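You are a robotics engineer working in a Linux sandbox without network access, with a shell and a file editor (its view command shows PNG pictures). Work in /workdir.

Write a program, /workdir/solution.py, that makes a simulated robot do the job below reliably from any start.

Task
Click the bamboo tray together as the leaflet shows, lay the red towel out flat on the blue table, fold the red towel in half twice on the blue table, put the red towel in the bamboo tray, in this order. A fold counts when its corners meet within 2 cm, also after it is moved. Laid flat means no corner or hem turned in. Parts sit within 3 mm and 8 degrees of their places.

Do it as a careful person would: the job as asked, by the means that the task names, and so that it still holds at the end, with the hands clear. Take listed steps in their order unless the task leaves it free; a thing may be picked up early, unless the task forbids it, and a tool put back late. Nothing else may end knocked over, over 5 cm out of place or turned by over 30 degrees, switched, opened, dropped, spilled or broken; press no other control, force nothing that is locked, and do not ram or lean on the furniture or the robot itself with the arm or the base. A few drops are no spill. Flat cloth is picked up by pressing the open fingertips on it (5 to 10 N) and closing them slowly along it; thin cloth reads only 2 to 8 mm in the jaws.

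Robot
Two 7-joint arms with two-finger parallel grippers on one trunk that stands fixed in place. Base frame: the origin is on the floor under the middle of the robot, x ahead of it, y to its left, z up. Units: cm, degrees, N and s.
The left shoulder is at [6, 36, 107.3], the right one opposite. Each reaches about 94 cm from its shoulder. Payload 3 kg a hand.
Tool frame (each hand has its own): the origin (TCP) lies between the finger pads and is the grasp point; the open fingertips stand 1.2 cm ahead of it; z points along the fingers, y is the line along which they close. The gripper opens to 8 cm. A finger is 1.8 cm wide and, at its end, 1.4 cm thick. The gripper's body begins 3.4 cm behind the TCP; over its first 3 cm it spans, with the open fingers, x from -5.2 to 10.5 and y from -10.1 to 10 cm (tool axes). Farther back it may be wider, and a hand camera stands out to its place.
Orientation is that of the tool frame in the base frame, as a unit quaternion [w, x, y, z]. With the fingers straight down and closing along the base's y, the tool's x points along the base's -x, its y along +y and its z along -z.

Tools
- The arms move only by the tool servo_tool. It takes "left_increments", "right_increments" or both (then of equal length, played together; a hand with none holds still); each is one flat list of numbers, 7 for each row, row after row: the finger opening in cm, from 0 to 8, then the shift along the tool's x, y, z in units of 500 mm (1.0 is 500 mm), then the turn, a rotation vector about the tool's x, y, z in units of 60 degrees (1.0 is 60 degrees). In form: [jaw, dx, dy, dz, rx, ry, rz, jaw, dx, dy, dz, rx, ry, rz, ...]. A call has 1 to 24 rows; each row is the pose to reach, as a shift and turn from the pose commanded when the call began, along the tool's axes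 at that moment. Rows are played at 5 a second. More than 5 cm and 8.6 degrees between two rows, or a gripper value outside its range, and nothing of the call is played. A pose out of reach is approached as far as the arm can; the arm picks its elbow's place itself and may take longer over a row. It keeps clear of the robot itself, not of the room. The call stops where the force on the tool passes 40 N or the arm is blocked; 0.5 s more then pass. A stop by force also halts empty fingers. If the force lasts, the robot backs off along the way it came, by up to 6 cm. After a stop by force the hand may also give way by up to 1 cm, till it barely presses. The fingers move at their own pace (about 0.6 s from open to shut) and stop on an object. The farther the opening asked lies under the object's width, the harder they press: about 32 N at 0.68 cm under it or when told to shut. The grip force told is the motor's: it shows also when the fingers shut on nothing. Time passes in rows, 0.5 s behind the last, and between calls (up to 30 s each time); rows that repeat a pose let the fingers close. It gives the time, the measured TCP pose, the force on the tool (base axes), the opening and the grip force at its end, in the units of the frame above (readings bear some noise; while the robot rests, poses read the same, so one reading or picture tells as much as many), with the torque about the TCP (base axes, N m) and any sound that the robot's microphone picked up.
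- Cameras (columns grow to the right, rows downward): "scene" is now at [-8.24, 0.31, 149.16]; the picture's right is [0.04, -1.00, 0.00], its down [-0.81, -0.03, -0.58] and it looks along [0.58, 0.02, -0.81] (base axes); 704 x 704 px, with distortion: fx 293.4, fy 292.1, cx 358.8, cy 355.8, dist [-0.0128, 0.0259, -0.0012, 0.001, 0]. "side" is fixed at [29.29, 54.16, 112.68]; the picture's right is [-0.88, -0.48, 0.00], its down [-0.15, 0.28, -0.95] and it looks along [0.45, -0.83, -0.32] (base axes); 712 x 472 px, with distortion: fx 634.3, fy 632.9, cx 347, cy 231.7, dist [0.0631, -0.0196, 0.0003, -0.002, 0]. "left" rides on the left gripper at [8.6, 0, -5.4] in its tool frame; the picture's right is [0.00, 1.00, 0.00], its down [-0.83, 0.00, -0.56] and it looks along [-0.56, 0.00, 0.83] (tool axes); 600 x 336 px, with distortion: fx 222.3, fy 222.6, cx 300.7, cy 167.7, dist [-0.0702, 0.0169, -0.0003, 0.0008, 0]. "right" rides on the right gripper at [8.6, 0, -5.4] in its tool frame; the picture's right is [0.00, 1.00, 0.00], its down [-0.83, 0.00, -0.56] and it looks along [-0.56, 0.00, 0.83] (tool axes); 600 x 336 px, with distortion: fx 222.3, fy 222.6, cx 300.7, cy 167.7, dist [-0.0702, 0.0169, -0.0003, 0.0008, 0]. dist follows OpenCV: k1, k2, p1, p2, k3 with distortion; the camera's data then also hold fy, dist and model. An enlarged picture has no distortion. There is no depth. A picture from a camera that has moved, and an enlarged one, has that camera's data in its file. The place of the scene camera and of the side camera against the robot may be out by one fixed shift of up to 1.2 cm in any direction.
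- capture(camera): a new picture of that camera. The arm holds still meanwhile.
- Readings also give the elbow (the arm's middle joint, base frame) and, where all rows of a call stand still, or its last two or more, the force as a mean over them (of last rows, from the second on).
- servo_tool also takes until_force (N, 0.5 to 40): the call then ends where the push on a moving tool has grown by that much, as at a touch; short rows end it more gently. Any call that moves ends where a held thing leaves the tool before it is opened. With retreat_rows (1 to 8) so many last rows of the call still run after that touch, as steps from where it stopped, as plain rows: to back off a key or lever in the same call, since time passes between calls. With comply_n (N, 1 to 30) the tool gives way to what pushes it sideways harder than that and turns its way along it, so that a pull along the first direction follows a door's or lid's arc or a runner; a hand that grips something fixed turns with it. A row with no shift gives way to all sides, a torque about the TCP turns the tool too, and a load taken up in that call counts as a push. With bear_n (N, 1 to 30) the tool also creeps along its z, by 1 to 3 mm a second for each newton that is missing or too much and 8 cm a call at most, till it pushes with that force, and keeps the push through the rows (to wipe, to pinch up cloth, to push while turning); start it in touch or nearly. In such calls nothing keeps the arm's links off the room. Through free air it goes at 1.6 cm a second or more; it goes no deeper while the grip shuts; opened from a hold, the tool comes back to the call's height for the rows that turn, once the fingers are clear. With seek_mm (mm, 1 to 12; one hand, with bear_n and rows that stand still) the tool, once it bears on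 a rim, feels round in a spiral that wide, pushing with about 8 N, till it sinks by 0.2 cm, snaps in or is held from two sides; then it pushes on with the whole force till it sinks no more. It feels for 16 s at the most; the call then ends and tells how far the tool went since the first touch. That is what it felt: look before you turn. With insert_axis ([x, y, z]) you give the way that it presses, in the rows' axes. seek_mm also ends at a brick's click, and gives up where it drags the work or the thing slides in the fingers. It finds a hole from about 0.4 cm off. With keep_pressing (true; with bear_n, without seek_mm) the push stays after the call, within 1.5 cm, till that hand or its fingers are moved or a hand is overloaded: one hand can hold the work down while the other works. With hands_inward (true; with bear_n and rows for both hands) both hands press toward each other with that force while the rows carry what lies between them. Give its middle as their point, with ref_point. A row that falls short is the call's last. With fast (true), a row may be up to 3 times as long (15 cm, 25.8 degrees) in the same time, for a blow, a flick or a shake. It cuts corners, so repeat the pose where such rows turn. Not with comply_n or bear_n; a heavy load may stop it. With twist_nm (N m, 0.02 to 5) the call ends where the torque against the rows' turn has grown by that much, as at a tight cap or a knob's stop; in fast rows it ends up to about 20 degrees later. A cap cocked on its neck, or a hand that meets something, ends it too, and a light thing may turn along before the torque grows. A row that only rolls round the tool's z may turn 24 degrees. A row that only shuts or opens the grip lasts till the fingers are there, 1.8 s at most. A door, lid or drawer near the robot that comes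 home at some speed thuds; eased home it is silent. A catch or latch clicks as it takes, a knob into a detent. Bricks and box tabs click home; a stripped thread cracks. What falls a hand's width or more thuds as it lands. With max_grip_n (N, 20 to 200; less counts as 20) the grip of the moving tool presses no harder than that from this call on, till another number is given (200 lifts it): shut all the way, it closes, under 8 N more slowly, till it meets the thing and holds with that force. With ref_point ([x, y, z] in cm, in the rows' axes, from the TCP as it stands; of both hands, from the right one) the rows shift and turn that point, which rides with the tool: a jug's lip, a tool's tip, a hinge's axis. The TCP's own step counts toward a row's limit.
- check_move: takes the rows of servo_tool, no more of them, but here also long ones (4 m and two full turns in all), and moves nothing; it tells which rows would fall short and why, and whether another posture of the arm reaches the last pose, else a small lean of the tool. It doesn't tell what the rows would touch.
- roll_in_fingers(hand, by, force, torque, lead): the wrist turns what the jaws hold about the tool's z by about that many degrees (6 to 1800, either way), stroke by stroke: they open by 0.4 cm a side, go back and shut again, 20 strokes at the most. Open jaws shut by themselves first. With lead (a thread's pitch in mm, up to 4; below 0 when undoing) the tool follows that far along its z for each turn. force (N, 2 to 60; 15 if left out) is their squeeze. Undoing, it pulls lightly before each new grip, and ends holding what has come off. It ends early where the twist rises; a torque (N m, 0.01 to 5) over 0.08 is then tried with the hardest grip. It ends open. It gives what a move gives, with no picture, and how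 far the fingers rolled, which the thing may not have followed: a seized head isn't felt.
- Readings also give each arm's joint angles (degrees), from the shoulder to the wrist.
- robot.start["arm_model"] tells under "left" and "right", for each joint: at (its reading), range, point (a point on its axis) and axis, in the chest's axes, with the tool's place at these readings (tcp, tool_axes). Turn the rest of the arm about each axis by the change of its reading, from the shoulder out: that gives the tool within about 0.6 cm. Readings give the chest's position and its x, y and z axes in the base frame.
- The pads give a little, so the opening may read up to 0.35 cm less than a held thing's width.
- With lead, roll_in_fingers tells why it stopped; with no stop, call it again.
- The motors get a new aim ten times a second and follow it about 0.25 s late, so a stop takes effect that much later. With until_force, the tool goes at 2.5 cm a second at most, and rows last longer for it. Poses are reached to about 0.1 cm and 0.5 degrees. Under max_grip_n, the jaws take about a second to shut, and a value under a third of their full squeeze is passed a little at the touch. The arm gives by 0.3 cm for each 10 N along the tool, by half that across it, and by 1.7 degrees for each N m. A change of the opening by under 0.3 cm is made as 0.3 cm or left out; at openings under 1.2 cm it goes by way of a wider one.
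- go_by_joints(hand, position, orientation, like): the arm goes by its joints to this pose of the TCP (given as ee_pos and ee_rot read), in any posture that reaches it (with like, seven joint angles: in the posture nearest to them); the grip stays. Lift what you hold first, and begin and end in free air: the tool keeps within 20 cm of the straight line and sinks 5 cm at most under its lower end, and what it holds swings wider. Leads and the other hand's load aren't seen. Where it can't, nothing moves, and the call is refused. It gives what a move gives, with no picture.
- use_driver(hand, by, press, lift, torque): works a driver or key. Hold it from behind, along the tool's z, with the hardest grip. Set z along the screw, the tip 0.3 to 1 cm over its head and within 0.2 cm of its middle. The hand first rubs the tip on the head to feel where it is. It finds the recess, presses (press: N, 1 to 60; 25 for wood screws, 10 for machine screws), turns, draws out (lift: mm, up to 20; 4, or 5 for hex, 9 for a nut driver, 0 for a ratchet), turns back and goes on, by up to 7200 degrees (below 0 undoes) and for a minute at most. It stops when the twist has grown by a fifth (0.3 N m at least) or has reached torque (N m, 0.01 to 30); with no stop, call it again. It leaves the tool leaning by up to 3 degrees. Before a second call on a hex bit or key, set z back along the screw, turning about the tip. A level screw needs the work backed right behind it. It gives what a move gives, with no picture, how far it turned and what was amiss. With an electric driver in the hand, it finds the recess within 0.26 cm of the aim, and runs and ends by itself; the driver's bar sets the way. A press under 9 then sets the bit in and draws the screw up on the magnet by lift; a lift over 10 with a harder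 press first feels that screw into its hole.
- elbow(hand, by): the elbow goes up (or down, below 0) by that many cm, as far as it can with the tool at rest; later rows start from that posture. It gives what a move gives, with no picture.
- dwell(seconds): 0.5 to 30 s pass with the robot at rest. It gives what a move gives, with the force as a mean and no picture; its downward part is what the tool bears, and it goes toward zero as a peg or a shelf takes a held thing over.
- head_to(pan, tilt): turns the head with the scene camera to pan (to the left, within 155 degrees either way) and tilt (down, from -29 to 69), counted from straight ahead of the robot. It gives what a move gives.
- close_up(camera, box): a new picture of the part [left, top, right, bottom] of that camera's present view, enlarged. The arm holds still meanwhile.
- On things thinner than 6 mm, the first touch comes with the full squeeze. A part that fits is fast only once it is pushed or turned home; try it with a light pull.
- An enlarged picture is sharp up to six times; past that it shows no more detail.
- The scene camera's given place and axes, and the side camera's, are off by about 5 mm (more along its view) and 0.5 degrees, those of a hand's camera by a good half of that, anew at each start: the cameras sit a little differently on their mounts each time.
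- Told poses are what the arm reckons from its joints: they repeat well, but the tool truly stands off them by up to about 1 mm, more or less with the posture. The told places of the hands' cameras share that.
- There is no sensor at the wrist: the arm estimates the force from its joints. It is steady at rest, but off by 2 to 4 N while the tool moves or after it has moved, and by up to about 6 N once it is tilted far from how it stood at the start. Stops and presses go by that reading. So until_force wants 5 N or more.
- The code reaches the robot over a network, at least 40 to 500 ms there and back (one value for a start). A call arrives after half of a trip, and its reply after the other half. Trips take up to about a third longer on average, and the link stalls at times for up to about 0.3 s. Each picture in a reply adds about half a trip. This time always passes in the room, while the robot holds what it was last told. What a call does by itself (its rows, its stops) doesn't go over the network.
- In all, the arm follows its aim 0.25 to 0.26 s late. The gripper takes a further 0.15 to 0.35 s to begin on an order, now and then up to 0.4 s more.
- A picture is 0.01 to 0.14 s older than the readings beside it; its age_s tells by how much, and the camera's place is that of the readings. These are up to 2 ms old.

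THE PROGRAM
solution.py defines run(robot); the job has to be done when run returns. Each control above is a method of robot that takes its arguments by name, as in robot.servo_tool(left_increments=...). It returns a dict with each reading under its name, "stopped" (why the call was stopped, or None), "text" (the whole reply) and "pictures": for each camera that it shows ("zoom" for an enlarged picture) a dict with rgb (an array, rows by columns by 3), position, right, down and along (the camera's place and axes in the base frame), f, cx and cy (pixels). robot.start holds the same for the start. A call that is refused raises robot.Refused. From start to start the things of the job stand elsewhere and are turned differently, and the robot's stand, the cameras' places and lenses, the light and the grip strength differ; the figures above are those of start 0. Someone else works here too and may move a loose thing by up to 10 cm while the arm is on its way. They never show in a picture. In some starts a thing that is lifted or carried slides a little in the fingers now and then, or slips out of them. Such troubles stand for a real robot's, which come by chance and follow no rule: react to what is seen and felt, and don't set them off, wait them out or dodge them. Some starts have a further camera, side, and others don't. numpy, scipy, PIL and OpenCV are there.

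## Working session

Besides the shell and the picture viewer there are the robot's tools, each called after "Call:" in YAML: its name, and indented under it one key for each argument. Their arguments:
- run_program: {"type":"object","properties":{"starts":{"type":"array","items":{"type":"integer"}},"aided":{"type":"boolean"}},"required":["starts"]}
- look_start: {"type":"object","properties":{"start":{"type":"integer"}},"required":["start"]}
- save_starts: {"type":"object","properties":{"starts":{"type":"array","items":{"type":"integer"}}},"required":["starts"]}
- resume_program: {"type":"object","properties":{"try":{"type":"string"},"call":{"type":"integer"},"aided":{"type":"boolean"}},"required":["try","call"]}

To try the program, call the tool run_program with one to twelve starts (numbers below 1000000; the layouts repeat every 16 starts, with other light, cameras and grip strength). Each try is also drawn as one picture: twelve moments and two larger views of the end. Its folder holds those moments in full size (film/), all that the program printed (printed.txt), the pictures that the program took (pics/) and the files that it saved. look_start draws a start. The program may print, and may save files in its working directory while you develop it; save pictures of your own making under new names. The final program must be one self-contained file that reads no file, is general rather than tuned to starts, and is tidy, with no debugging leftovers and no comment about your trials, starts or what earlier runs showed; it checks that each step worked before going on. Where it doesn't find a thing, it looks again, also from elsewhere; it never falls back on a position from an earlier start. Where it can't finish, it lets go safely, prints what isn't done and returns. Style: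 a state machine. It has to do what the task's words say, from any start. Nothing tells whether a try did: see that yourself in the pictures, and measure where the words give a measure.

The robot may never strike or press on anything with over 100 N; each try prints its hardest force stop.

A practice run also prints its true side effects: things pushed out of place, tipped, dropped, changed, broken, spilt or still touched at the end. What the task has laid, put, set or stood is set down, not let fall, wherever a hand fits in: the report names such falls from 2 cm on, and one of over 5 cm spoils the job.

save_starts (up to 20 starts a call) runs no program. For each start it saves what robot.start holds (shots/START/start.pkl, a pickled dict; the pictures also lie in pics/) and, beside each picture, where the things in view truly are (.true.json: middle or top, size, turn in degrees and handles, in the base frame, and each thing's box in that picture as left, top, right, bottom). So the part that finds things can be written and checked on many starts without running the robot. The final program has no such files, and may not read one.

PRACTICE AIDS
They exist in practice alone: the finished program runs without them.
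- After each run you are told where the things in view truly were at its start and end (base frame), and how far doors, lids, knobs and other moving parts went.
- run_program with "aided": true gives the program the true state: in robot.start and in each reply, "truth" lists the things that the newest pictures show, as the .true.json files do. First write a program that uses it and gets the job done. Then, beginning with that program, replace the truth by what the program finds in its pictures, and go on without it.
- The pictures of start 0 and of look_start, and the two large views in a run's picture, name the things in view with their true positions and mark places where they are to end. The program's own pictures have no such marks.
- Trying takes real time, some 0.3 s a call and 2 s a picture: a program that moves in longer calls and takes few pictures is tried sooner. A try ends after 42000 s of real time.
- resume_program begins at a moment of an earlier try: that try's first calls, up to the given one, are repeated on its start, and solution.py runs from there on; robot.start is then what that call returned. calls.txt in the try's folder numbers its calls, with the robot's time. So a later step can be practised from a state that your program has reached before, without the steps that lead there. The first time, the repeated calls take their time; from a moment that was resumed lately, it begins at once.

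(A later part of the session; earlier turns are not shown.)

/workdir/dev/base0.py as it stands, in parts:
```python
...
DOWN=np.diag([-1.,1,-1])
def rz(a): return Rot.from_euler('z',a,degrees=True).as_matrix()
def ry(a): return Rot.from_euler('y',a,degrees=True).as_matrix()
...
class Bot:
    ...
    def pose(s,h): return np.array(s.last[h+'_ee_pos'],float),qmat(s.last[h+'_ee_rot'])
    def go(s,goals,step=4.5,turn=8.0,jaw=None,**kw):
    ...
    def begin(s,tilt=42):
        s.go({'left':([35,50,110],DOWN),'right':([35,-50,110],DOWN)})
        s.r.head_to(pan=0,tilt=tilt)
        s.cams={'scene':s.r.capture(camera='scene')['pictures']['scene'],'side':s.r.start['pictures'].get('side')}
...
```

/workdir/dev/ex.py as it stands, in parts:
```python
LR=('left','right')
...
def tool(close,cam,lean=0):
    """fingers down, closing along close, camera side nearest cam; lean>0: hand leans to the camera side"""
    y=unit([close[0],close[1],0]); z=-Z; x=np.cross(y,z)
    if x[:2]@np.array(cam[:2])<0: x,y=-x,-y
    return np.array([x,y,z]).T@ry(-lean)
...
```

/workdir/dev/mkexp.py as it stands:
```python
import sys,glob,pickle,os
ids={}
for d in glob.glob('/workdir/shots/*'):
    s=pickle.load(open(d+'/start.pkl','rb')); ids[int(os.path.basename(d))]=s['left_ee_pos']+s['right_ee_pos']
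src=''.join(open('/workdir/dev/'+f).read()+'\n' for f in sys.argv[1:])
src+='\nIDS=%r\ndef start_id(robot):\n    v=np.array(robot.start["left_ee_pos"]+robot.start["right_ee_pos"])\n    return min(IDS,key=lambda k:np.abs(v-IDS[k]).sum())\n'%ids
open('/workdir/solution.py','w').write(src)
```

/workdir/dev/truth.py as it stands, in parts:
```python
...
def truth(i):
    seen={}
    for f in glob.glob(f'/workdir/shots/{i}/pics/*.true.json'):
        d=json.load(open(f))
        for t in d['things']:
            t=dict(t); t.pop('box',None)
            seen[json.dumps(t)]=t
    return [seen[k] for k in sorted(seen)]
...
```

View /workdir/dev/m.png

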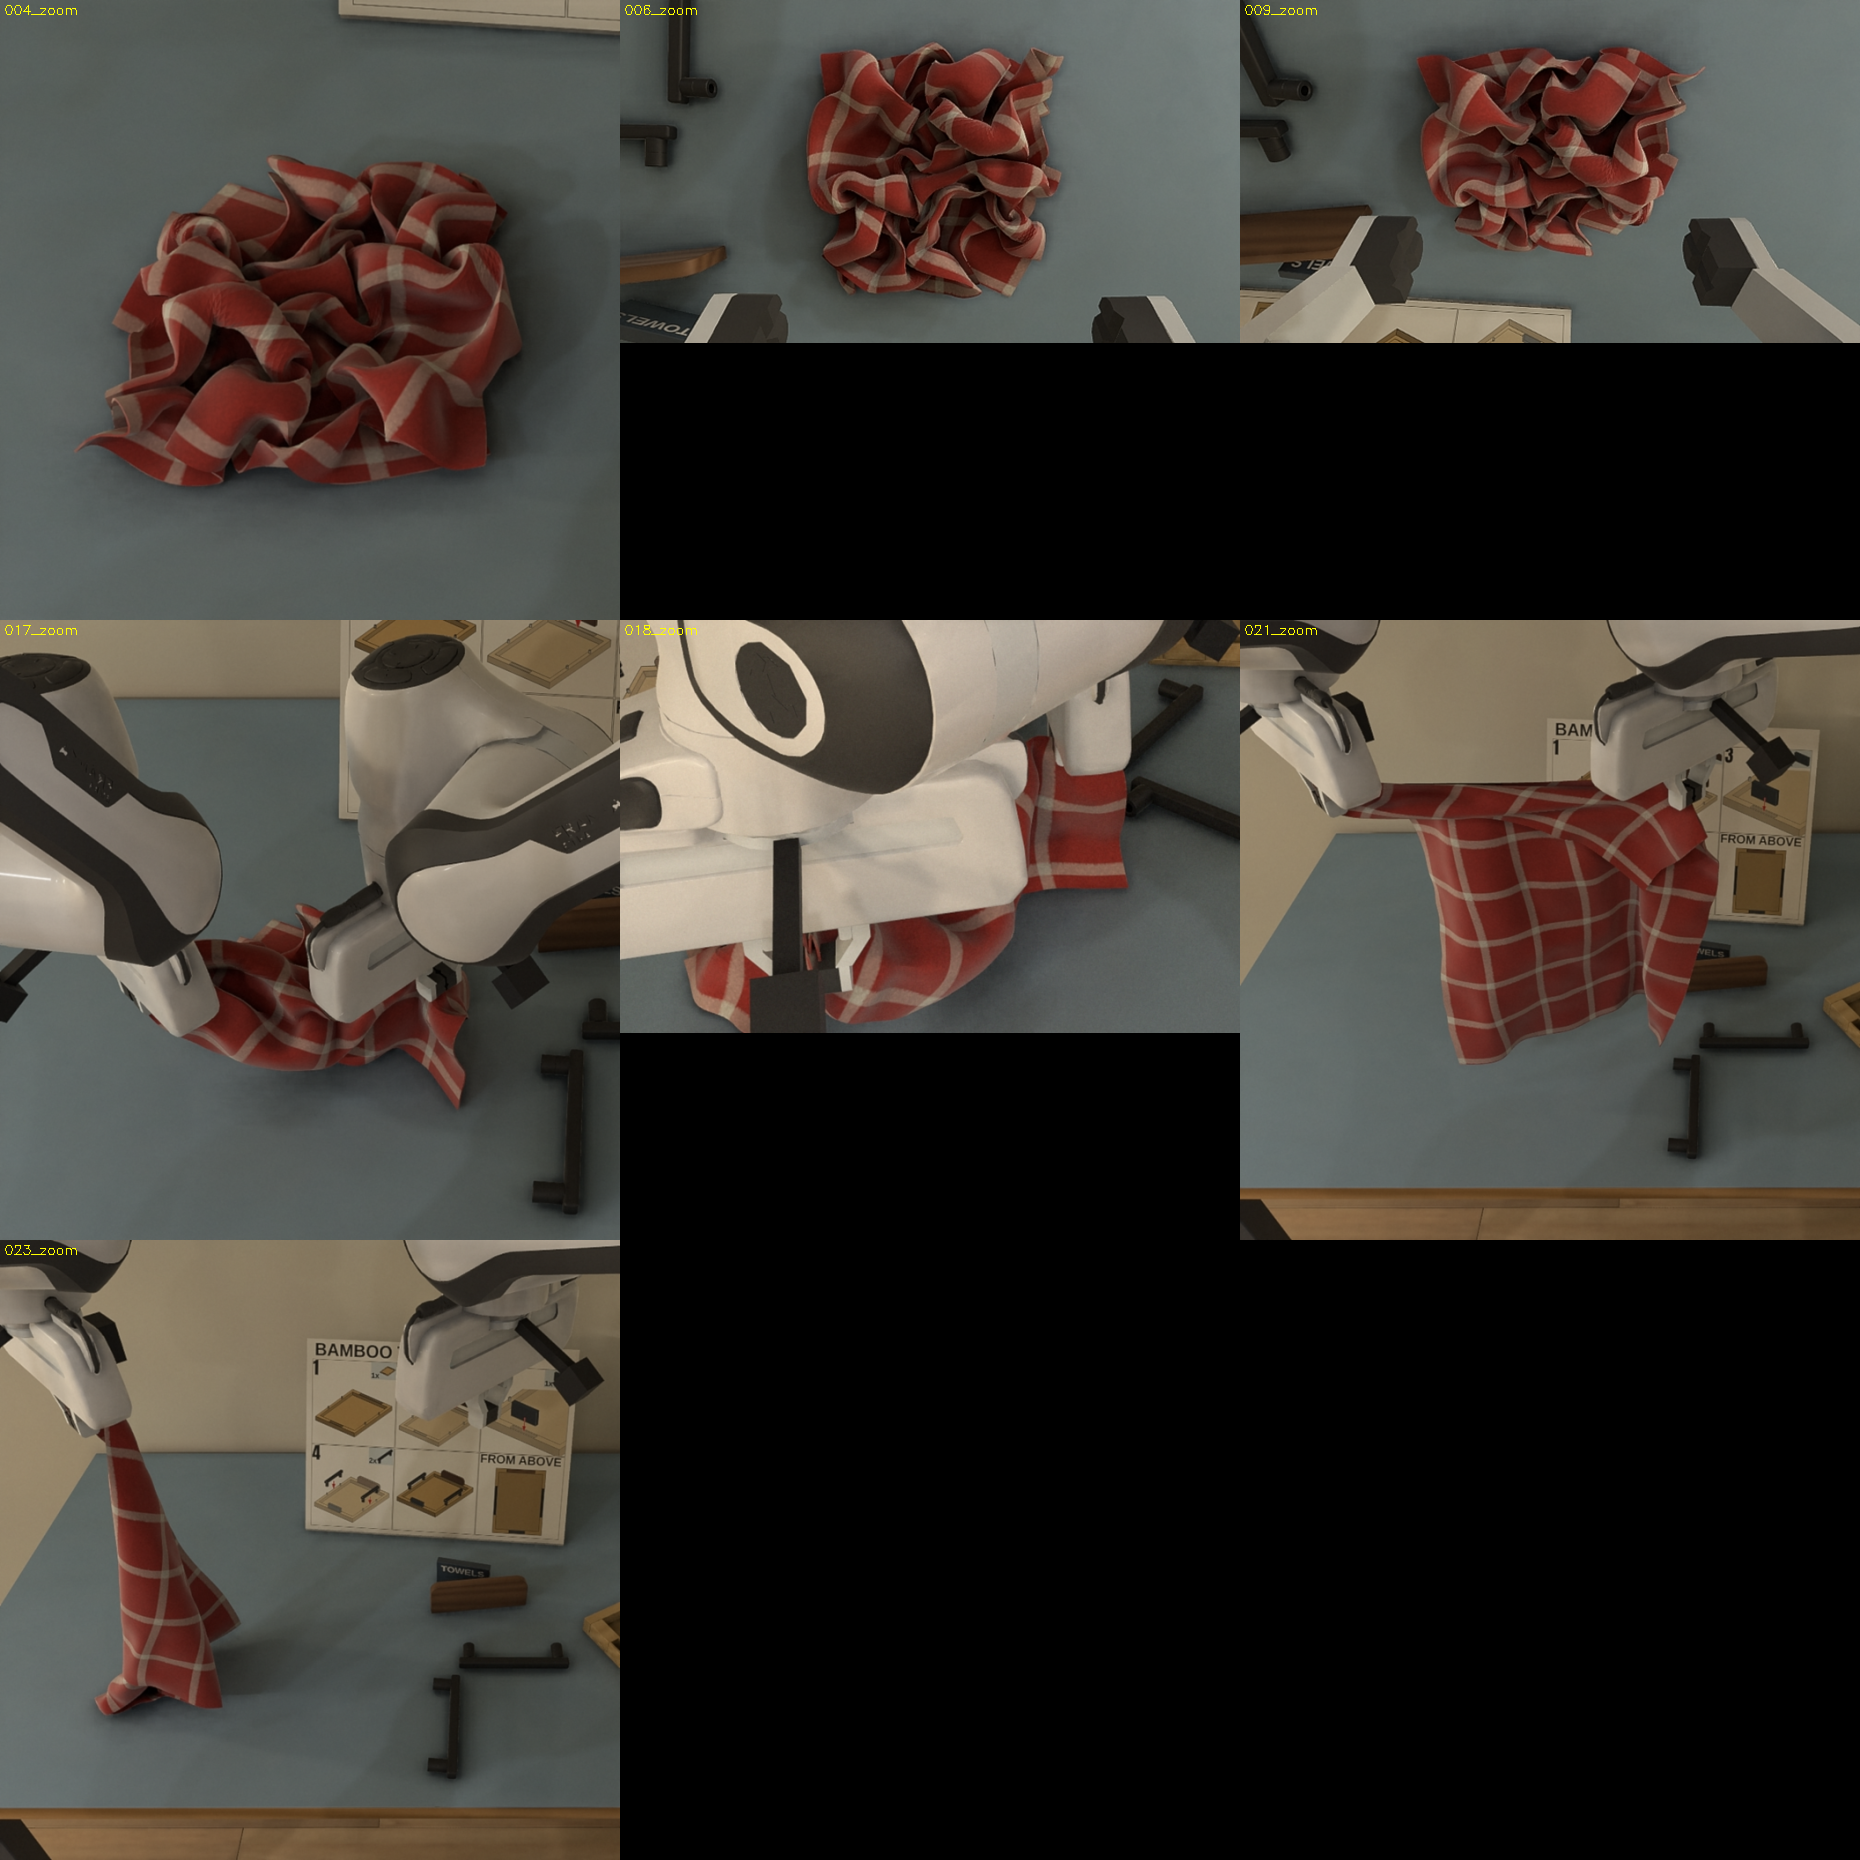

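```bash
cd /workdir/dev; cat > e6.py <<'E'
def run(robot):
    b=Bot(robot); b.begin(); D={}; truth={}
    def keep(tag,r):
        z=r['pictures']['zoom']; z=dict(z); z['rgb']=cv2.imencode('.png',z['rgb'])[1]; D[tag]=z
        z['pose']={h:b.pose(h) for h in LR}
        for t in r['truth']: truth[(t['name'],str(t.get('centre',t.get('top'))))]=t
    def scene(tag,x,y):
        pic=b.cams['scene']; A=np.array([pic['right'],pic['down'],pic['along']])
        q=(np.array([[a,c,74] for a in x for c in y])-pic['position'])@A.T; uv=q[:,:2]/q[:,2:]*pic['f']+[pic['cx'],pic['cy']]
        keep(tag,robot.close_up(camera='scene',box=[int(v) for v in np.clip(np.r_[uv.min(0),uv.max(0)],0,704)]))
    scene('wide',(28,110),(-80,70)); scene('parts',(36,92),(-38,20)); scene('towel',(28,95),(-20,58))
    def top(h,tag,pt,hgt,R,box=(0,0,600,336)):
        cam=np.array(pt,float)-R@np.array([-.56,0,.83])*hgt
        b.go({h:(cam-R@[8.6,0,-5.4],R)},step=9,turn=16,fast=True); keep(tag,robot.close_up(camera=h,box=list(box)))
    T=[t for t in truth.values() if t['name']=='bamboo tray' and 'centre' in t][0]; c=np.array(T['centre'])
    top('right','tray0',[min(c[0],68),c[1],76],30,ry(25)@DOWN,(120,40,480,242))
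    top('right','tray1',[min(c[0],68),c[1],76],30,rz(80)@ry(25)@DOWN,(90,20,510,255))
    top('right','zone',[62,-10,74],38,ry(15)@DOWN,(90,20,510,255))
    k=0
    for t in sorted(truth.values(),key=lambda t:t['name']):
        if t['name'] in('back board','name block','black side rail'):
            a=np.radians(t['yaw']+(90 if 'rail' in t['name'] else 0)); u=np.array([np.cos(a),np.sin(a),0]); p=np.array(t['centre'])
            R=tool(np.cross(Z,u),[-1,-0.6]); p[0]=min(p[0],74)
            b.go({'right':([p[0],p[1],104 if p[0]>70 else 92],R)},step=9,turn=16,fast=True)
            if p[0]>70: b.go({'right':([p[0]-5,p[1],92],R)},step=9,turn=16,fast=True)
            keep('hover%d'%k,robot.close_up(camera='right',box=[100,0,500,224])); k+=1
    b.go({'right':([35,-50,110],DOWN)},step=9,turn=16,fast=True)
    top('left','ltowel',[62,20,74],40,ry(15)@DOWN)
    pickle.dump((D,list(truth.values())),open('data.pkl','wb'))
E
cd ..; python dev/mkexp.py base0.py ex.py e6.py
```

```text
(no output)
```

Call:
run_program:
  starts: [200,201,202,203,204,205,206,207,208,209,210,211]
  aided: true

```text
start 200: the program ran to its end; ended at 38 s after 25 calls; force stops 0; side effects: none; picture: runs/012_start200/film.png
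truly, at the start (base frame, cm): bamboo tray middle [63.9, -48.0, 75.7], turned -11.0 degrees; back board middle [70.4, -19.0, 76.6], turned -84.0 degrees; name block middle [79.3, -24.4, 76.1], turned 34.0 degrees; black side rail middle [43.3, -19.8, 74.8], turned 38.0 degrees; black side rail middle [61.4, -16.3, 74.8], turned 142.0 degrees; red towel middle [60.0, 10.5, 74.1], its own corners [[48.7, -18.4, 74.1], [82.8, -10.2, 74.1], [71.3, 38.5, 74.1], [36.9, 30.1, 74.1]], 100% lying open; blue table top [71.5, -15.0, 74.0], turned -90.0 degrees; bamboo tray top [63.9, -48.0, 74.6], turned -11.0 degrees
truly, at the end (base frame, cm): bamboo tray middle [63.9, -48.0, 75.7], turned -11.0 degrees; back board middle [70.4, -19.0, 76.6], turned -84.0 degrees; name block middle [79.3, -24.4, 76.1], turned 34.0 degrees; black side rail middle [43.3, -19.8, 74.8], turned 38.0 degrees; black side rail middle [61.4, -16.3, 74.8], turned 142.0 degrees; red towel middle [60.0, 10.5, 74.1], its own corners [[48.7, -18.4, 74.1], [82.8, -10.2, 74.1], [71.3, 38.5, 74.1], [36.9, 30.1, 74.1]], 100% lying open; blue table top [71.5, -15.0, 74.0], turned -90.0 degrees; bamboo tray top [63.9, -48.0, 74.6], turned -11.0 degrees

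start 201: the program ran to its end; ended at 36 s after 25 calls; force stops 0; side effects: none; picture: runs/012_start201/film.png
truly, at the start (base frame, cm): bamboo tray middle [68.0, -25.5, 75.7], turned -90.0 degrees; back board middle [76.1, 1.4, 76.6], turned -78.0 degrees; name block middle [71.3, -9.1, 76.1], turned -176.0 degrees; black side rail middle [64.1, 10.3, 74.8], turned 99.0 degrees; black side rail middle [51.6, -5.8, 75.7], turned -83.0 degrees; red towel middle [64.0, 25.0, 75.9], its own corners [[54.7, 35.1, 76.2], [56.1, 15.4, 74.1], [75.0, 17.7, 74.5], [75.1, 31.8, 74.1]], 23% lying open; blue table top [76.5, 5.0, 74.0], turned -90.0 degrees; bamboo tray top [68.0, -25.5, 74.6], turned -90.0 degrees; leaflet middle [91.2, 11.1, 87.3], turned -93.0 degrees
truly, at the end (base frame, cm): bamboo tray middle [68.0, -25.5, 75.7], turned -90.0 degrees; back board middle [76.1, 1.4, 76.6], turned -78.0 degrees; name block middle [71.3, -9.1, 76.1], turned -176.0 degrees; black side rail middle [64.1, 10.3, 74.8], turned 99.0 degrees; black side rail middle [51.6, -5.8, 75.7], turned -83.0 degrees; red towel middle [64.0, 25.0, 75.9], its own corners [[54.7, 35.1, 76.2], [56.1, 15.4, 74.1], [75.0, 17.7, 74.5], [75.1, 31.8, 74.1]], 23% lying open; blue table top [76.5, 5.0, 74.0], turned -90.0 degrees; bamboo tray top [68.0, -25.5, 74.6], turned -90.0 degrees; leaflet middle [91.2, 11.1, 87.3], turned -93.0 degrees

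start 202: the program ran to its end; ended at 27 s after 25 calls; force stops 0; side effects: none; picture: runs/012_start202/film.png
truly, at the start (base frame, cm): bamboo tray middle [61.8, -47.8, 75.7], turned 172.0 degrees; back board middle [72.8, -8.7, 76.6], turned -81.0 degrees; name block middle [80.6, -15.3, 76.1], turned 27.0 degrees; black side rail middle [53.4, -20.7, 74.8], turned -115.0 degrees; black side rail middle [58.3, -5.4, 74.8], turned 95.0 degrees; red towel middle [64.0, 10.1, 75.9], its own corners [[54.6, 20.2, 76.2], [56.1, 0.4, 74.1], [75.0, 2.7, 74.5], [75.1, 16.8, 74.1]], 23% lying open; blue table top [76.5, -10.0, 74.0], turned -90.0 degrees; bamboo tray top [61.8, -47.8, 74.6], turned 172.0 degrees
truly, at the end (base frame, cm): bamboo tray middle [61.8, -47.8, 75.7], turned 172.0 degrees; back board middle [72.8, -8.7, 76.6], turned -81.0 degrees; name block middle [80.6, -15.3, 76.1], turned 27.0 degrees; black side rail middle [53.4, -20.7, 74.8], turned -115.0 degrees; black side rail middle [58.3, -5.4, 74.8], turned 95.0 degrees; red towel middle [64.0, 10.1, 75.9], its own corners [[54.6, 20.2, 76.2], [56.1, 0.4, 74.1], [75.0, 2.7, 74.5], [75.1, 16.8, 74.1]], 23% lying open; blue table top [76.5, -10.0, 74.0], turned -90.0 degrees; bamboo tray top [61.8, -47.8, 74.6], turned 172.0 degrees

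start 203: the program ran to its end; ended at 31 s after 25 calls; force stops 0; side effects: none; picture: runs/012_start203/film.png
truly, at the start (base frame, cm): bamboo tray middle [62.7, -31.3, 75.7], turned 179.0 degrees; back board middle [76.5, 0.2, 76.6], turned -80.0 degrees; name block middle [84.3, -12.3, 76.1], turned 156.0 degrees; black side rail middle [63.3, -7.7, 74.8], turned -103.0 degrees; black side rail middle [58.7, 2.6, 74.8], turned -69.0 degrees; red towel middle [64.0, 20.0, 75.9], its own corners [[54.7, 30.1, 76.2], [56.1, 10.4, 74.1], [75.0, 12.7, 74.5], [75.1, 26.8, 74.1]], 23% lying open; blue table top [76.5, 0.0, 74.0], turned -90.0 degrees; bamboo tray top [62.7, -31.3, 74.6], turned 179.0 degrees; leaflet middle [100.6, 4.0, 87.3], turned -88.0 degrees
truly, at the end (base frame, cm): bamboo tray middle [62.7, -31.3, 75.7], turned 179.0 degrees; back board middle [76.5, 0.2, 76.6], turned -80.0 degrees; name block middle [84.3, -12.3, 76.1], turned 156.0 degrees; black side rail middle [63.3, -7.7, 74.8], turned -103.0 degrees; black side rail middle [58.7, 2.6, 74.8], turned -69.0 degrees; red towel middle [64.0, 20.0, 75.9], its own corners [[54.7, 30.1, 76.2], [56.1, 10.4, 74.1], [75.0, 12.7, 74.5], [75.1, 26.8, 74.1]], 23% lying open; blue table top [76.5, 0.0, 74.0], turned -90.0 degrees; bamboo tray top [62.7, -31.3, 74.6], turned 179.0 degrees

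start 204: the program ran to its end; ended at 28 s after 24 calls; force stops 0; side effects: none; picture: runs/012_start204/film.png
truly, at the start (base frame, cm): bamboo tray middle [65.8, -38.8, 75.7], turned 168.0 degrees; back board middle [78.6, -11.7, 76.6], turned -56.0 degrees; name block middle [48.2, 6.2, 76.1], turned -33.0 degrees; black side rail middle [64.0, 1.1, 74.8], turned 69.0 degrees; black side rail middle [62.1, -9.8, 74.8], turned -104.0 degrees; red towel middle [65.4, 23.8, 74.2], its own corners [[56.3, -5.3, 74.1], [89.8, 4.9, 74.1], [74.6, 52.5, 74.1], [40.9, 41.7, 74.1]], 100% lying open; blue table top [76.5, 0.0, 74.0], turned -90.0 degrees; bamboo tray top [65.8, -38.8, 74.6], turned 168.0 degrees
truly, at the end (base frame, cm): bamboo tray middle [65.8, -38.8, 75.7], turned 168.0 degrees; back board middle [78.6, -11.7, 76.6], turned -56.0 degrees; name block middle [48.2, 6.2, 76.1], turned -33.0 degrees; black side rail middle [64.0, 1.1, 74.8], turned 69.0 degrees; black side rail middle [62.1, -9.8, 74.8], turned -104.0 degrees; red towel middle [65.4, 23.8, 74.2], its own corners [[56.3, -5.3, 74.1], [89.8, 4.9, 74.1], [74.6, 52.5, 74.1], [40.9, 41.7, 74.1]], 100% lying open; blue table top [76.5, 0.0, 74.0], turned -90.0 degrees; bamboo tray top [65.8, -38.8, 74.6], turned 168.0 degrees

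start 205: the program ran to its end; ended at 31 s after 25 calls; force stops 0; side effects: none; picture: runs/012_start205/film.png
truly, at the start (base frame, cm): bamboo tray middle [68.3, -33.5, 75.7], turned -17.0 degrees; back board middle [77.5, -0.6, 76.6], turned -86.0 degrees; name block middle [74.1, 3.6, 76.1], turned 92.0 degrees; black side rail middle [56.3, 10.6, 74.8], turned -84.0 degrees; black side rail middle [56.9, -6.3, 74.8], turned -111.0 degrees; red towel middle [64.0, 25.1, 75.9], its own corners [[54.6, 35.2, 76.2], [56.1, 15.4, 74.1], [75.0, 17.8, 74.5], [75.1, 31.8, 74.1]], 23% lying open; blue table top [76.5, 5.0, 74.0], turned -90.0 degrees; bamboo tray top [68.3, -33.5, 74.6], turned -17.0 degrees; leaflet middle [90.5, 8.6, 87.3], turned -91.0 degrees
truly, at the end (base frame, cm): bamboo tray middle [68.3, -33.5, 75.7], turned -17.0 degrees; back board middle [77.5, -0.6, 76.6], turned -86.0 degrees; name block middle [74.1, 3.6, 76.1], turned 92.0 degrees; black side rail middle [56.3, 10.6, 74.8], turned -84.0 degrees; black side rail middle [56.9, -6.3, 74.8], turned -111.0 degrees; red towel middle [64.0, 25.1, 75.9], its own corners [[54.6, 35.2, 76.2], [56.1, 15.4, 74.1], [75.0, 17.8, 74.5], [75.1, 31.8, 74.1]], 23% lying open; blue table top [76.5, 5.0, 74.0], turned -90.0 degrees; bamboo tray top [68.3, -33.5, 74.6], turned -17.0 degrees; leaflet middle [90.5, 8.6, 87.3], turned -91.0 degrees

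start 206: the program ran to its end; ended at 32 s after 25 calls; force stops 0; side effects: none; picture: runs/012_start206/film.png
truly, at the start (base frame, cm): bamboo tray middle [75.2, -42.1, 75.7], turned 173.0 degrees; back board middle [83.8, -10.7, 76.6], turned -94.0 degrees; name block middle [72.6, -15.4, 76.1], turned 92.0 degrees; black side rail middle [58.5, -4.8, 74.8], turned 95.0 degrees; black side rail middle [61.2, -18.7, 74.8], turned -97.0 degrees; red towel middle [66.2, 19.3, 74.1], its own corners [[42.5, 3.4, 69.2], [71.2, -10.8, 74.1], [92.2, 34.5, 74.1], [59.8, 49.0, 74.1]], 100% lying open; blue table top [81.5, -5.0, 74.0], turned -90.0 degrees; bamboo tray top [75.2, -42.1, 74.6], turned 173.0 degrees
truly, at the end (base frame, cm): bamboo tray middle [75.2, -42.1, 75.7], turned 173.0 degrees; back board middle [83.8, -10.7, 76.6], turned -94.0 degrees; name block middle [72.6, -15.4, 76.1], turned 92.0 degrees; black side rail middle [58.5, -4.8, 74.8], turned 95.0 degrees; black side rail middle [61.2, -18.7, 74.8], turned -97.0 degrees; red towel middle [66.2, 19.3, 74.1], its own corners [[42.5, 3.4, 69.2], [71.2, -10.8, 74.1], [92.2, 34.5, 74.1], [59.8, 49.0, 74.1]], 100% lying open; blue table top [81.5, -5.0, 74.0], turned -90.0 degrees; bamboo tray top [75.2, -42.1, 74.6], turned 173.0 degrees

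start 207: the program ran to its end; ended at 26 s after 24 calls; force stops 0; side effects: none; picture: runs/012_start207/film.png
truly, at the start (base frame, cm): bamboo tray middle [67.3, -50.4, 75.7], turned -105.0 degrees; back board middle [76.5, -15.4, 76.6], turned -115.0 degrees; name block middle [62.4, -28.2, 76.1], turned 123.0 degrees; black side rail middle [52.8, -10.1, 74.8], turned 79.0 degrees; black side rail middle [48.9, -25.7, 74.8], turned 131.0 degrees; red towel middle [64.0, 5.1, 75.9], its own corners [[54.6, 15.2, 76.2], [56.1, -4.6, 74.1], [75.0, -2.3, 74.5], [75.1, 11.8, 74.1]], 23% lying open; blue table top [76.5, -15.0, 74.0], turned -90.0 degrees; bamboo tray top [67.3, -50.4, 74.6], turned -105.0 degrees
truly, at the end (base frame, cm): bamboo tray middle [67.3, -50.4, 75.7], turned -105.0 degrees; back board middle [76.5, -15.4, 76.6], turned -115.0 degrees; name block middle [62.4, -28.2, 76.1], turned 123.0 degrees; black side rail middle [52.8, -10.1, 74.8], turned 79.0 degrees; black side rail middle [48.9, -25.7, 74.8], turned 131.0 degrees; red towel middle [64.0, 5.1, 75.9], its own corners [[54.6, 15.2, 76.2], [56.1, -4.6, 74.1], [75.0, -2.3, 74.5], [75.1, 11.8, 74.1]], 23% lying open; blue table top [76.5, -15.0, 74.0], turned -90.0 degrees; bamboo tray top [67.3, -50.4, 74.6], turned -105.0 degrees

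start 208: the program ran to its end; ended at 30 s after 25 calls; force stops 0; side effects: none; picture: runs/012_start208/film.png
truly, at the start (base frame, cm): bamboo tray middle [73.0, -53.0, 75.7], turned -104.0 degrees; back board middle [76.8, -27.6, 76.6], turned -92.0 degrees; name block middle [67.9, -29.5, 76.1], turned -69.0 degrees; black side rail middle [76.1, -12.9, 74.8], turned -117.0 degrees; black side rail middle [51.1, -20.6, 74.8], turned -170.0 degrees; red towel middle [68.8, 11.5, 74.1], its own corners [[49.5, -12.9, 74.1], [84.3, -14.3, 76.0], [87.9, 34.9, 74.1], [52.5, 37.0, 74.1]], 100% lying open; blue table top [81.5, -15.0, 74.0], turned -90.0 degrees; bamboo tray top [73.0, -53.0, 74.6], turned -104.0 degrees; leaflet middle [96.3, -13.3, 87.3], turned -94.0 degrees
truly, at the end (base frame, cm): bamboo tray middle [73.0, -53.0, 75.7], turned -104.0 degrees; back board middle [76.8, -27.6, 76.6], turned -92.0 degrees; name block middle [67.9, -29.5, 76.1], turned -69.0 degrees; black side rail middle [76.1, -12.9, 74.8], turned -117.0 degrees; black side rail middle [51.1, -20.6, 74.8], turned -170.0 degrees; red towel middle [68.8, 11.5, 74.1], its own corners [[49.5, -12.9, 74.1], [84.3, -14.3, 76.0], [87.9, 34.9, 74.1], [52.5, 37.0, 74.1]], 100% lying open; blue table top [81.5, -15.0, 74.0], turned -90.0 degrees; bamboo tray top [73.0, -53.0, 74.6], turned -104.0 degrees

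start 209: the program ran to its end; ended at 26 s after 24 calls; force stops 0; side effects: none; picture: runs/012_start209/film.png
truly, at the start (base frame, cm): bamboo tray middle [58.2, -40.4, 75.7], turned 73.0 degrees; back board middle [66.3, -9.3, 76.7], turned -92.0 degrees; name block middle [56.6, -13.0, 76.1], turned -89.0 degrees; black side rail middle [74.2, -6.9, 74.8], turned 10.0 degrees; black side rail middle [40.4, -14.1, 75.7], turned -119.0 degrees; red towel middle [53.7, 18.5, 74.1], its own corners [[31.8, -3.6, 74.1], [66.9, -8.9, 74.1], [75.2, 39.6, 74.1], [40.2, 45.7, 74.1]], 100% lying open; blue table top [66.5, -5.0, 74.0], turned -90.0 degrees; bamboo tray top [58.2, -40.4, 74.6], turned 73.0 degrees; leaflet middle [90.4, -10.6, 87.3], turned -88.0 degrees
truly, at the end (base frame, cm): bamboo tray middle [58.2, -40.4, 75.7], turned 73.0 degrees; back board middle [66.3, -9.3, 76.7], turned -92.0 degrees; name block middle [56.6, -13.0, 76.1], turned -89.0 degrees; black side rail middle [74.2, -6.9, 74.8], turned 10.0 degrees; black side rail middle [40.4, -14.1, 75.7], turned -119.0 degrees; red towel middle [53.7, 18.5, 74.1], its own corners [[31.8, -3.6, 74.1], [66.9, -8.9, 74.1], [75.2, 39.6, 74.1], [40.2, 45.7, 74.1]], 100% lying open; blue table top [66.5, -5.0, 74.0], turned -90.0 degrees; bamboo tray top [58.2, -40.4, 74.6], turned 73.0 degrees

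start 210: the program ran to its end; ended at 27 s after 24 calls; force stops 0; side effects: none; picture: runs/012_start210/film.png
truly, at the start (base frame, cm): bamboo tray middle [66.9, -37.5, 75.7], turned 35.0 degrees; back board middle [64.8, -7.1, 76.6], turned -109.0 degrees; name block middle [71.9, -3.6, 76.2], turned -118.0 degrees; black side rail middle [50.4, -4.5, 74.8], turned 86.0 degrees; black side rail middle [49.9, -11.4, 74.8], turned 86.0 degrees; red towel middle [63.8, 24.7, 74.1], its own corners [[45.8, -0.7, 74.1], [81.2, -0.6, 74.1], [81.4, 49.2, 74.1], [45.9, 49.3, 74.1]], 100% lying open; blue table top [76.5, 0.0, 74.0], turned -90.0 degrees; bamboo tray top [66.9, -37.5, 74.6], turned 35.0 degrees; leaflet middle [100.6, -0.9, 87.3], turned -90.0 degrees
truly, at the end (base frame, cm): bamboo tray middle [66.9, -37.5, 75.7], turned 35.0 degrees; back board middle [64.8, -7.1, 76.6], turned -109.0 degrees; name block middle [71.9, -3.6, 76.2], turned -118.0 degrees; black side rail middle [50.4, -4.5, 74.8], turned 86.0 degrees; black side rail middle [49.9, -11.4, 74.8], turned 86.0 degrees; red towel middle [63.8, 24.7, 74.1], its own corners [[45.8, -0.7, 74.1], [81.2, -0.6, 74.1], [81.4, 49.2, 74.1], [45.9, 49.3, 74.1]], 100% lying open; blue table top [76.5, 0.0, 74.0], turned -90.0 degrees; bamboo tray top [66.9, -37.5, 74.6], turned 35.0 degrees

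start 211: the program ran to its end; ended at 23 s after 22 calls; force stops 0; side effects: none; picture: runs/012_start211/film.png
truly, at the start (base frame, cm): bamboo tray middle [64.5, -40.6, 75.7], turned 79.0 degrees; back board middle [78.5, -9.9, 76.6], turned -61.0 degrees; name block middle [50.6, -4.6, 76.2], turned -173.0 degrees; black side rail middle [58.4, -17.8, 74.8], turned -100.0 degrees; red towel middle [64.2, 21.8, 74.2], its own corners [[52.9, -6.9, 74.1], [86.9, 1.1, 74.4], [75.5, 49.7, 74.1], [41.0, 41.4, 74.1]], 100% lying open; blue table top [76.5, -5.0, 74.0], turned -90.0 degrees; bamboo tray top [64.5, -40.6, 74.6], turned 79.0 degrees
truly, at the end (base frame, cm): bamboo tray middle [64.5, -40.6, 75.7], turned 79.0 degrees; back board middle [78.5, -9.9, 76.6], turned -61.0 degrees; name block middle [50.6, -4.6, 76.2], turned -173.0 degrees; black side rail middle [58.4, -17.8, 74.8], turned -100.0 degrees; red towel middle [64.2, 21.8, 74.2], its own corners [[52.9, -6.9, 74.1], [86.9, 1.1, 74.4], [75.5, 49.7, 74.1], [41.0, 41.4, 74.1]], 100% lying open; blue table top [76.5, -5.0, 74.0], turned -90.0 degrees; bamboo tray top [64.5, -40.6, 74.6], turned 79.0 degrees
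```

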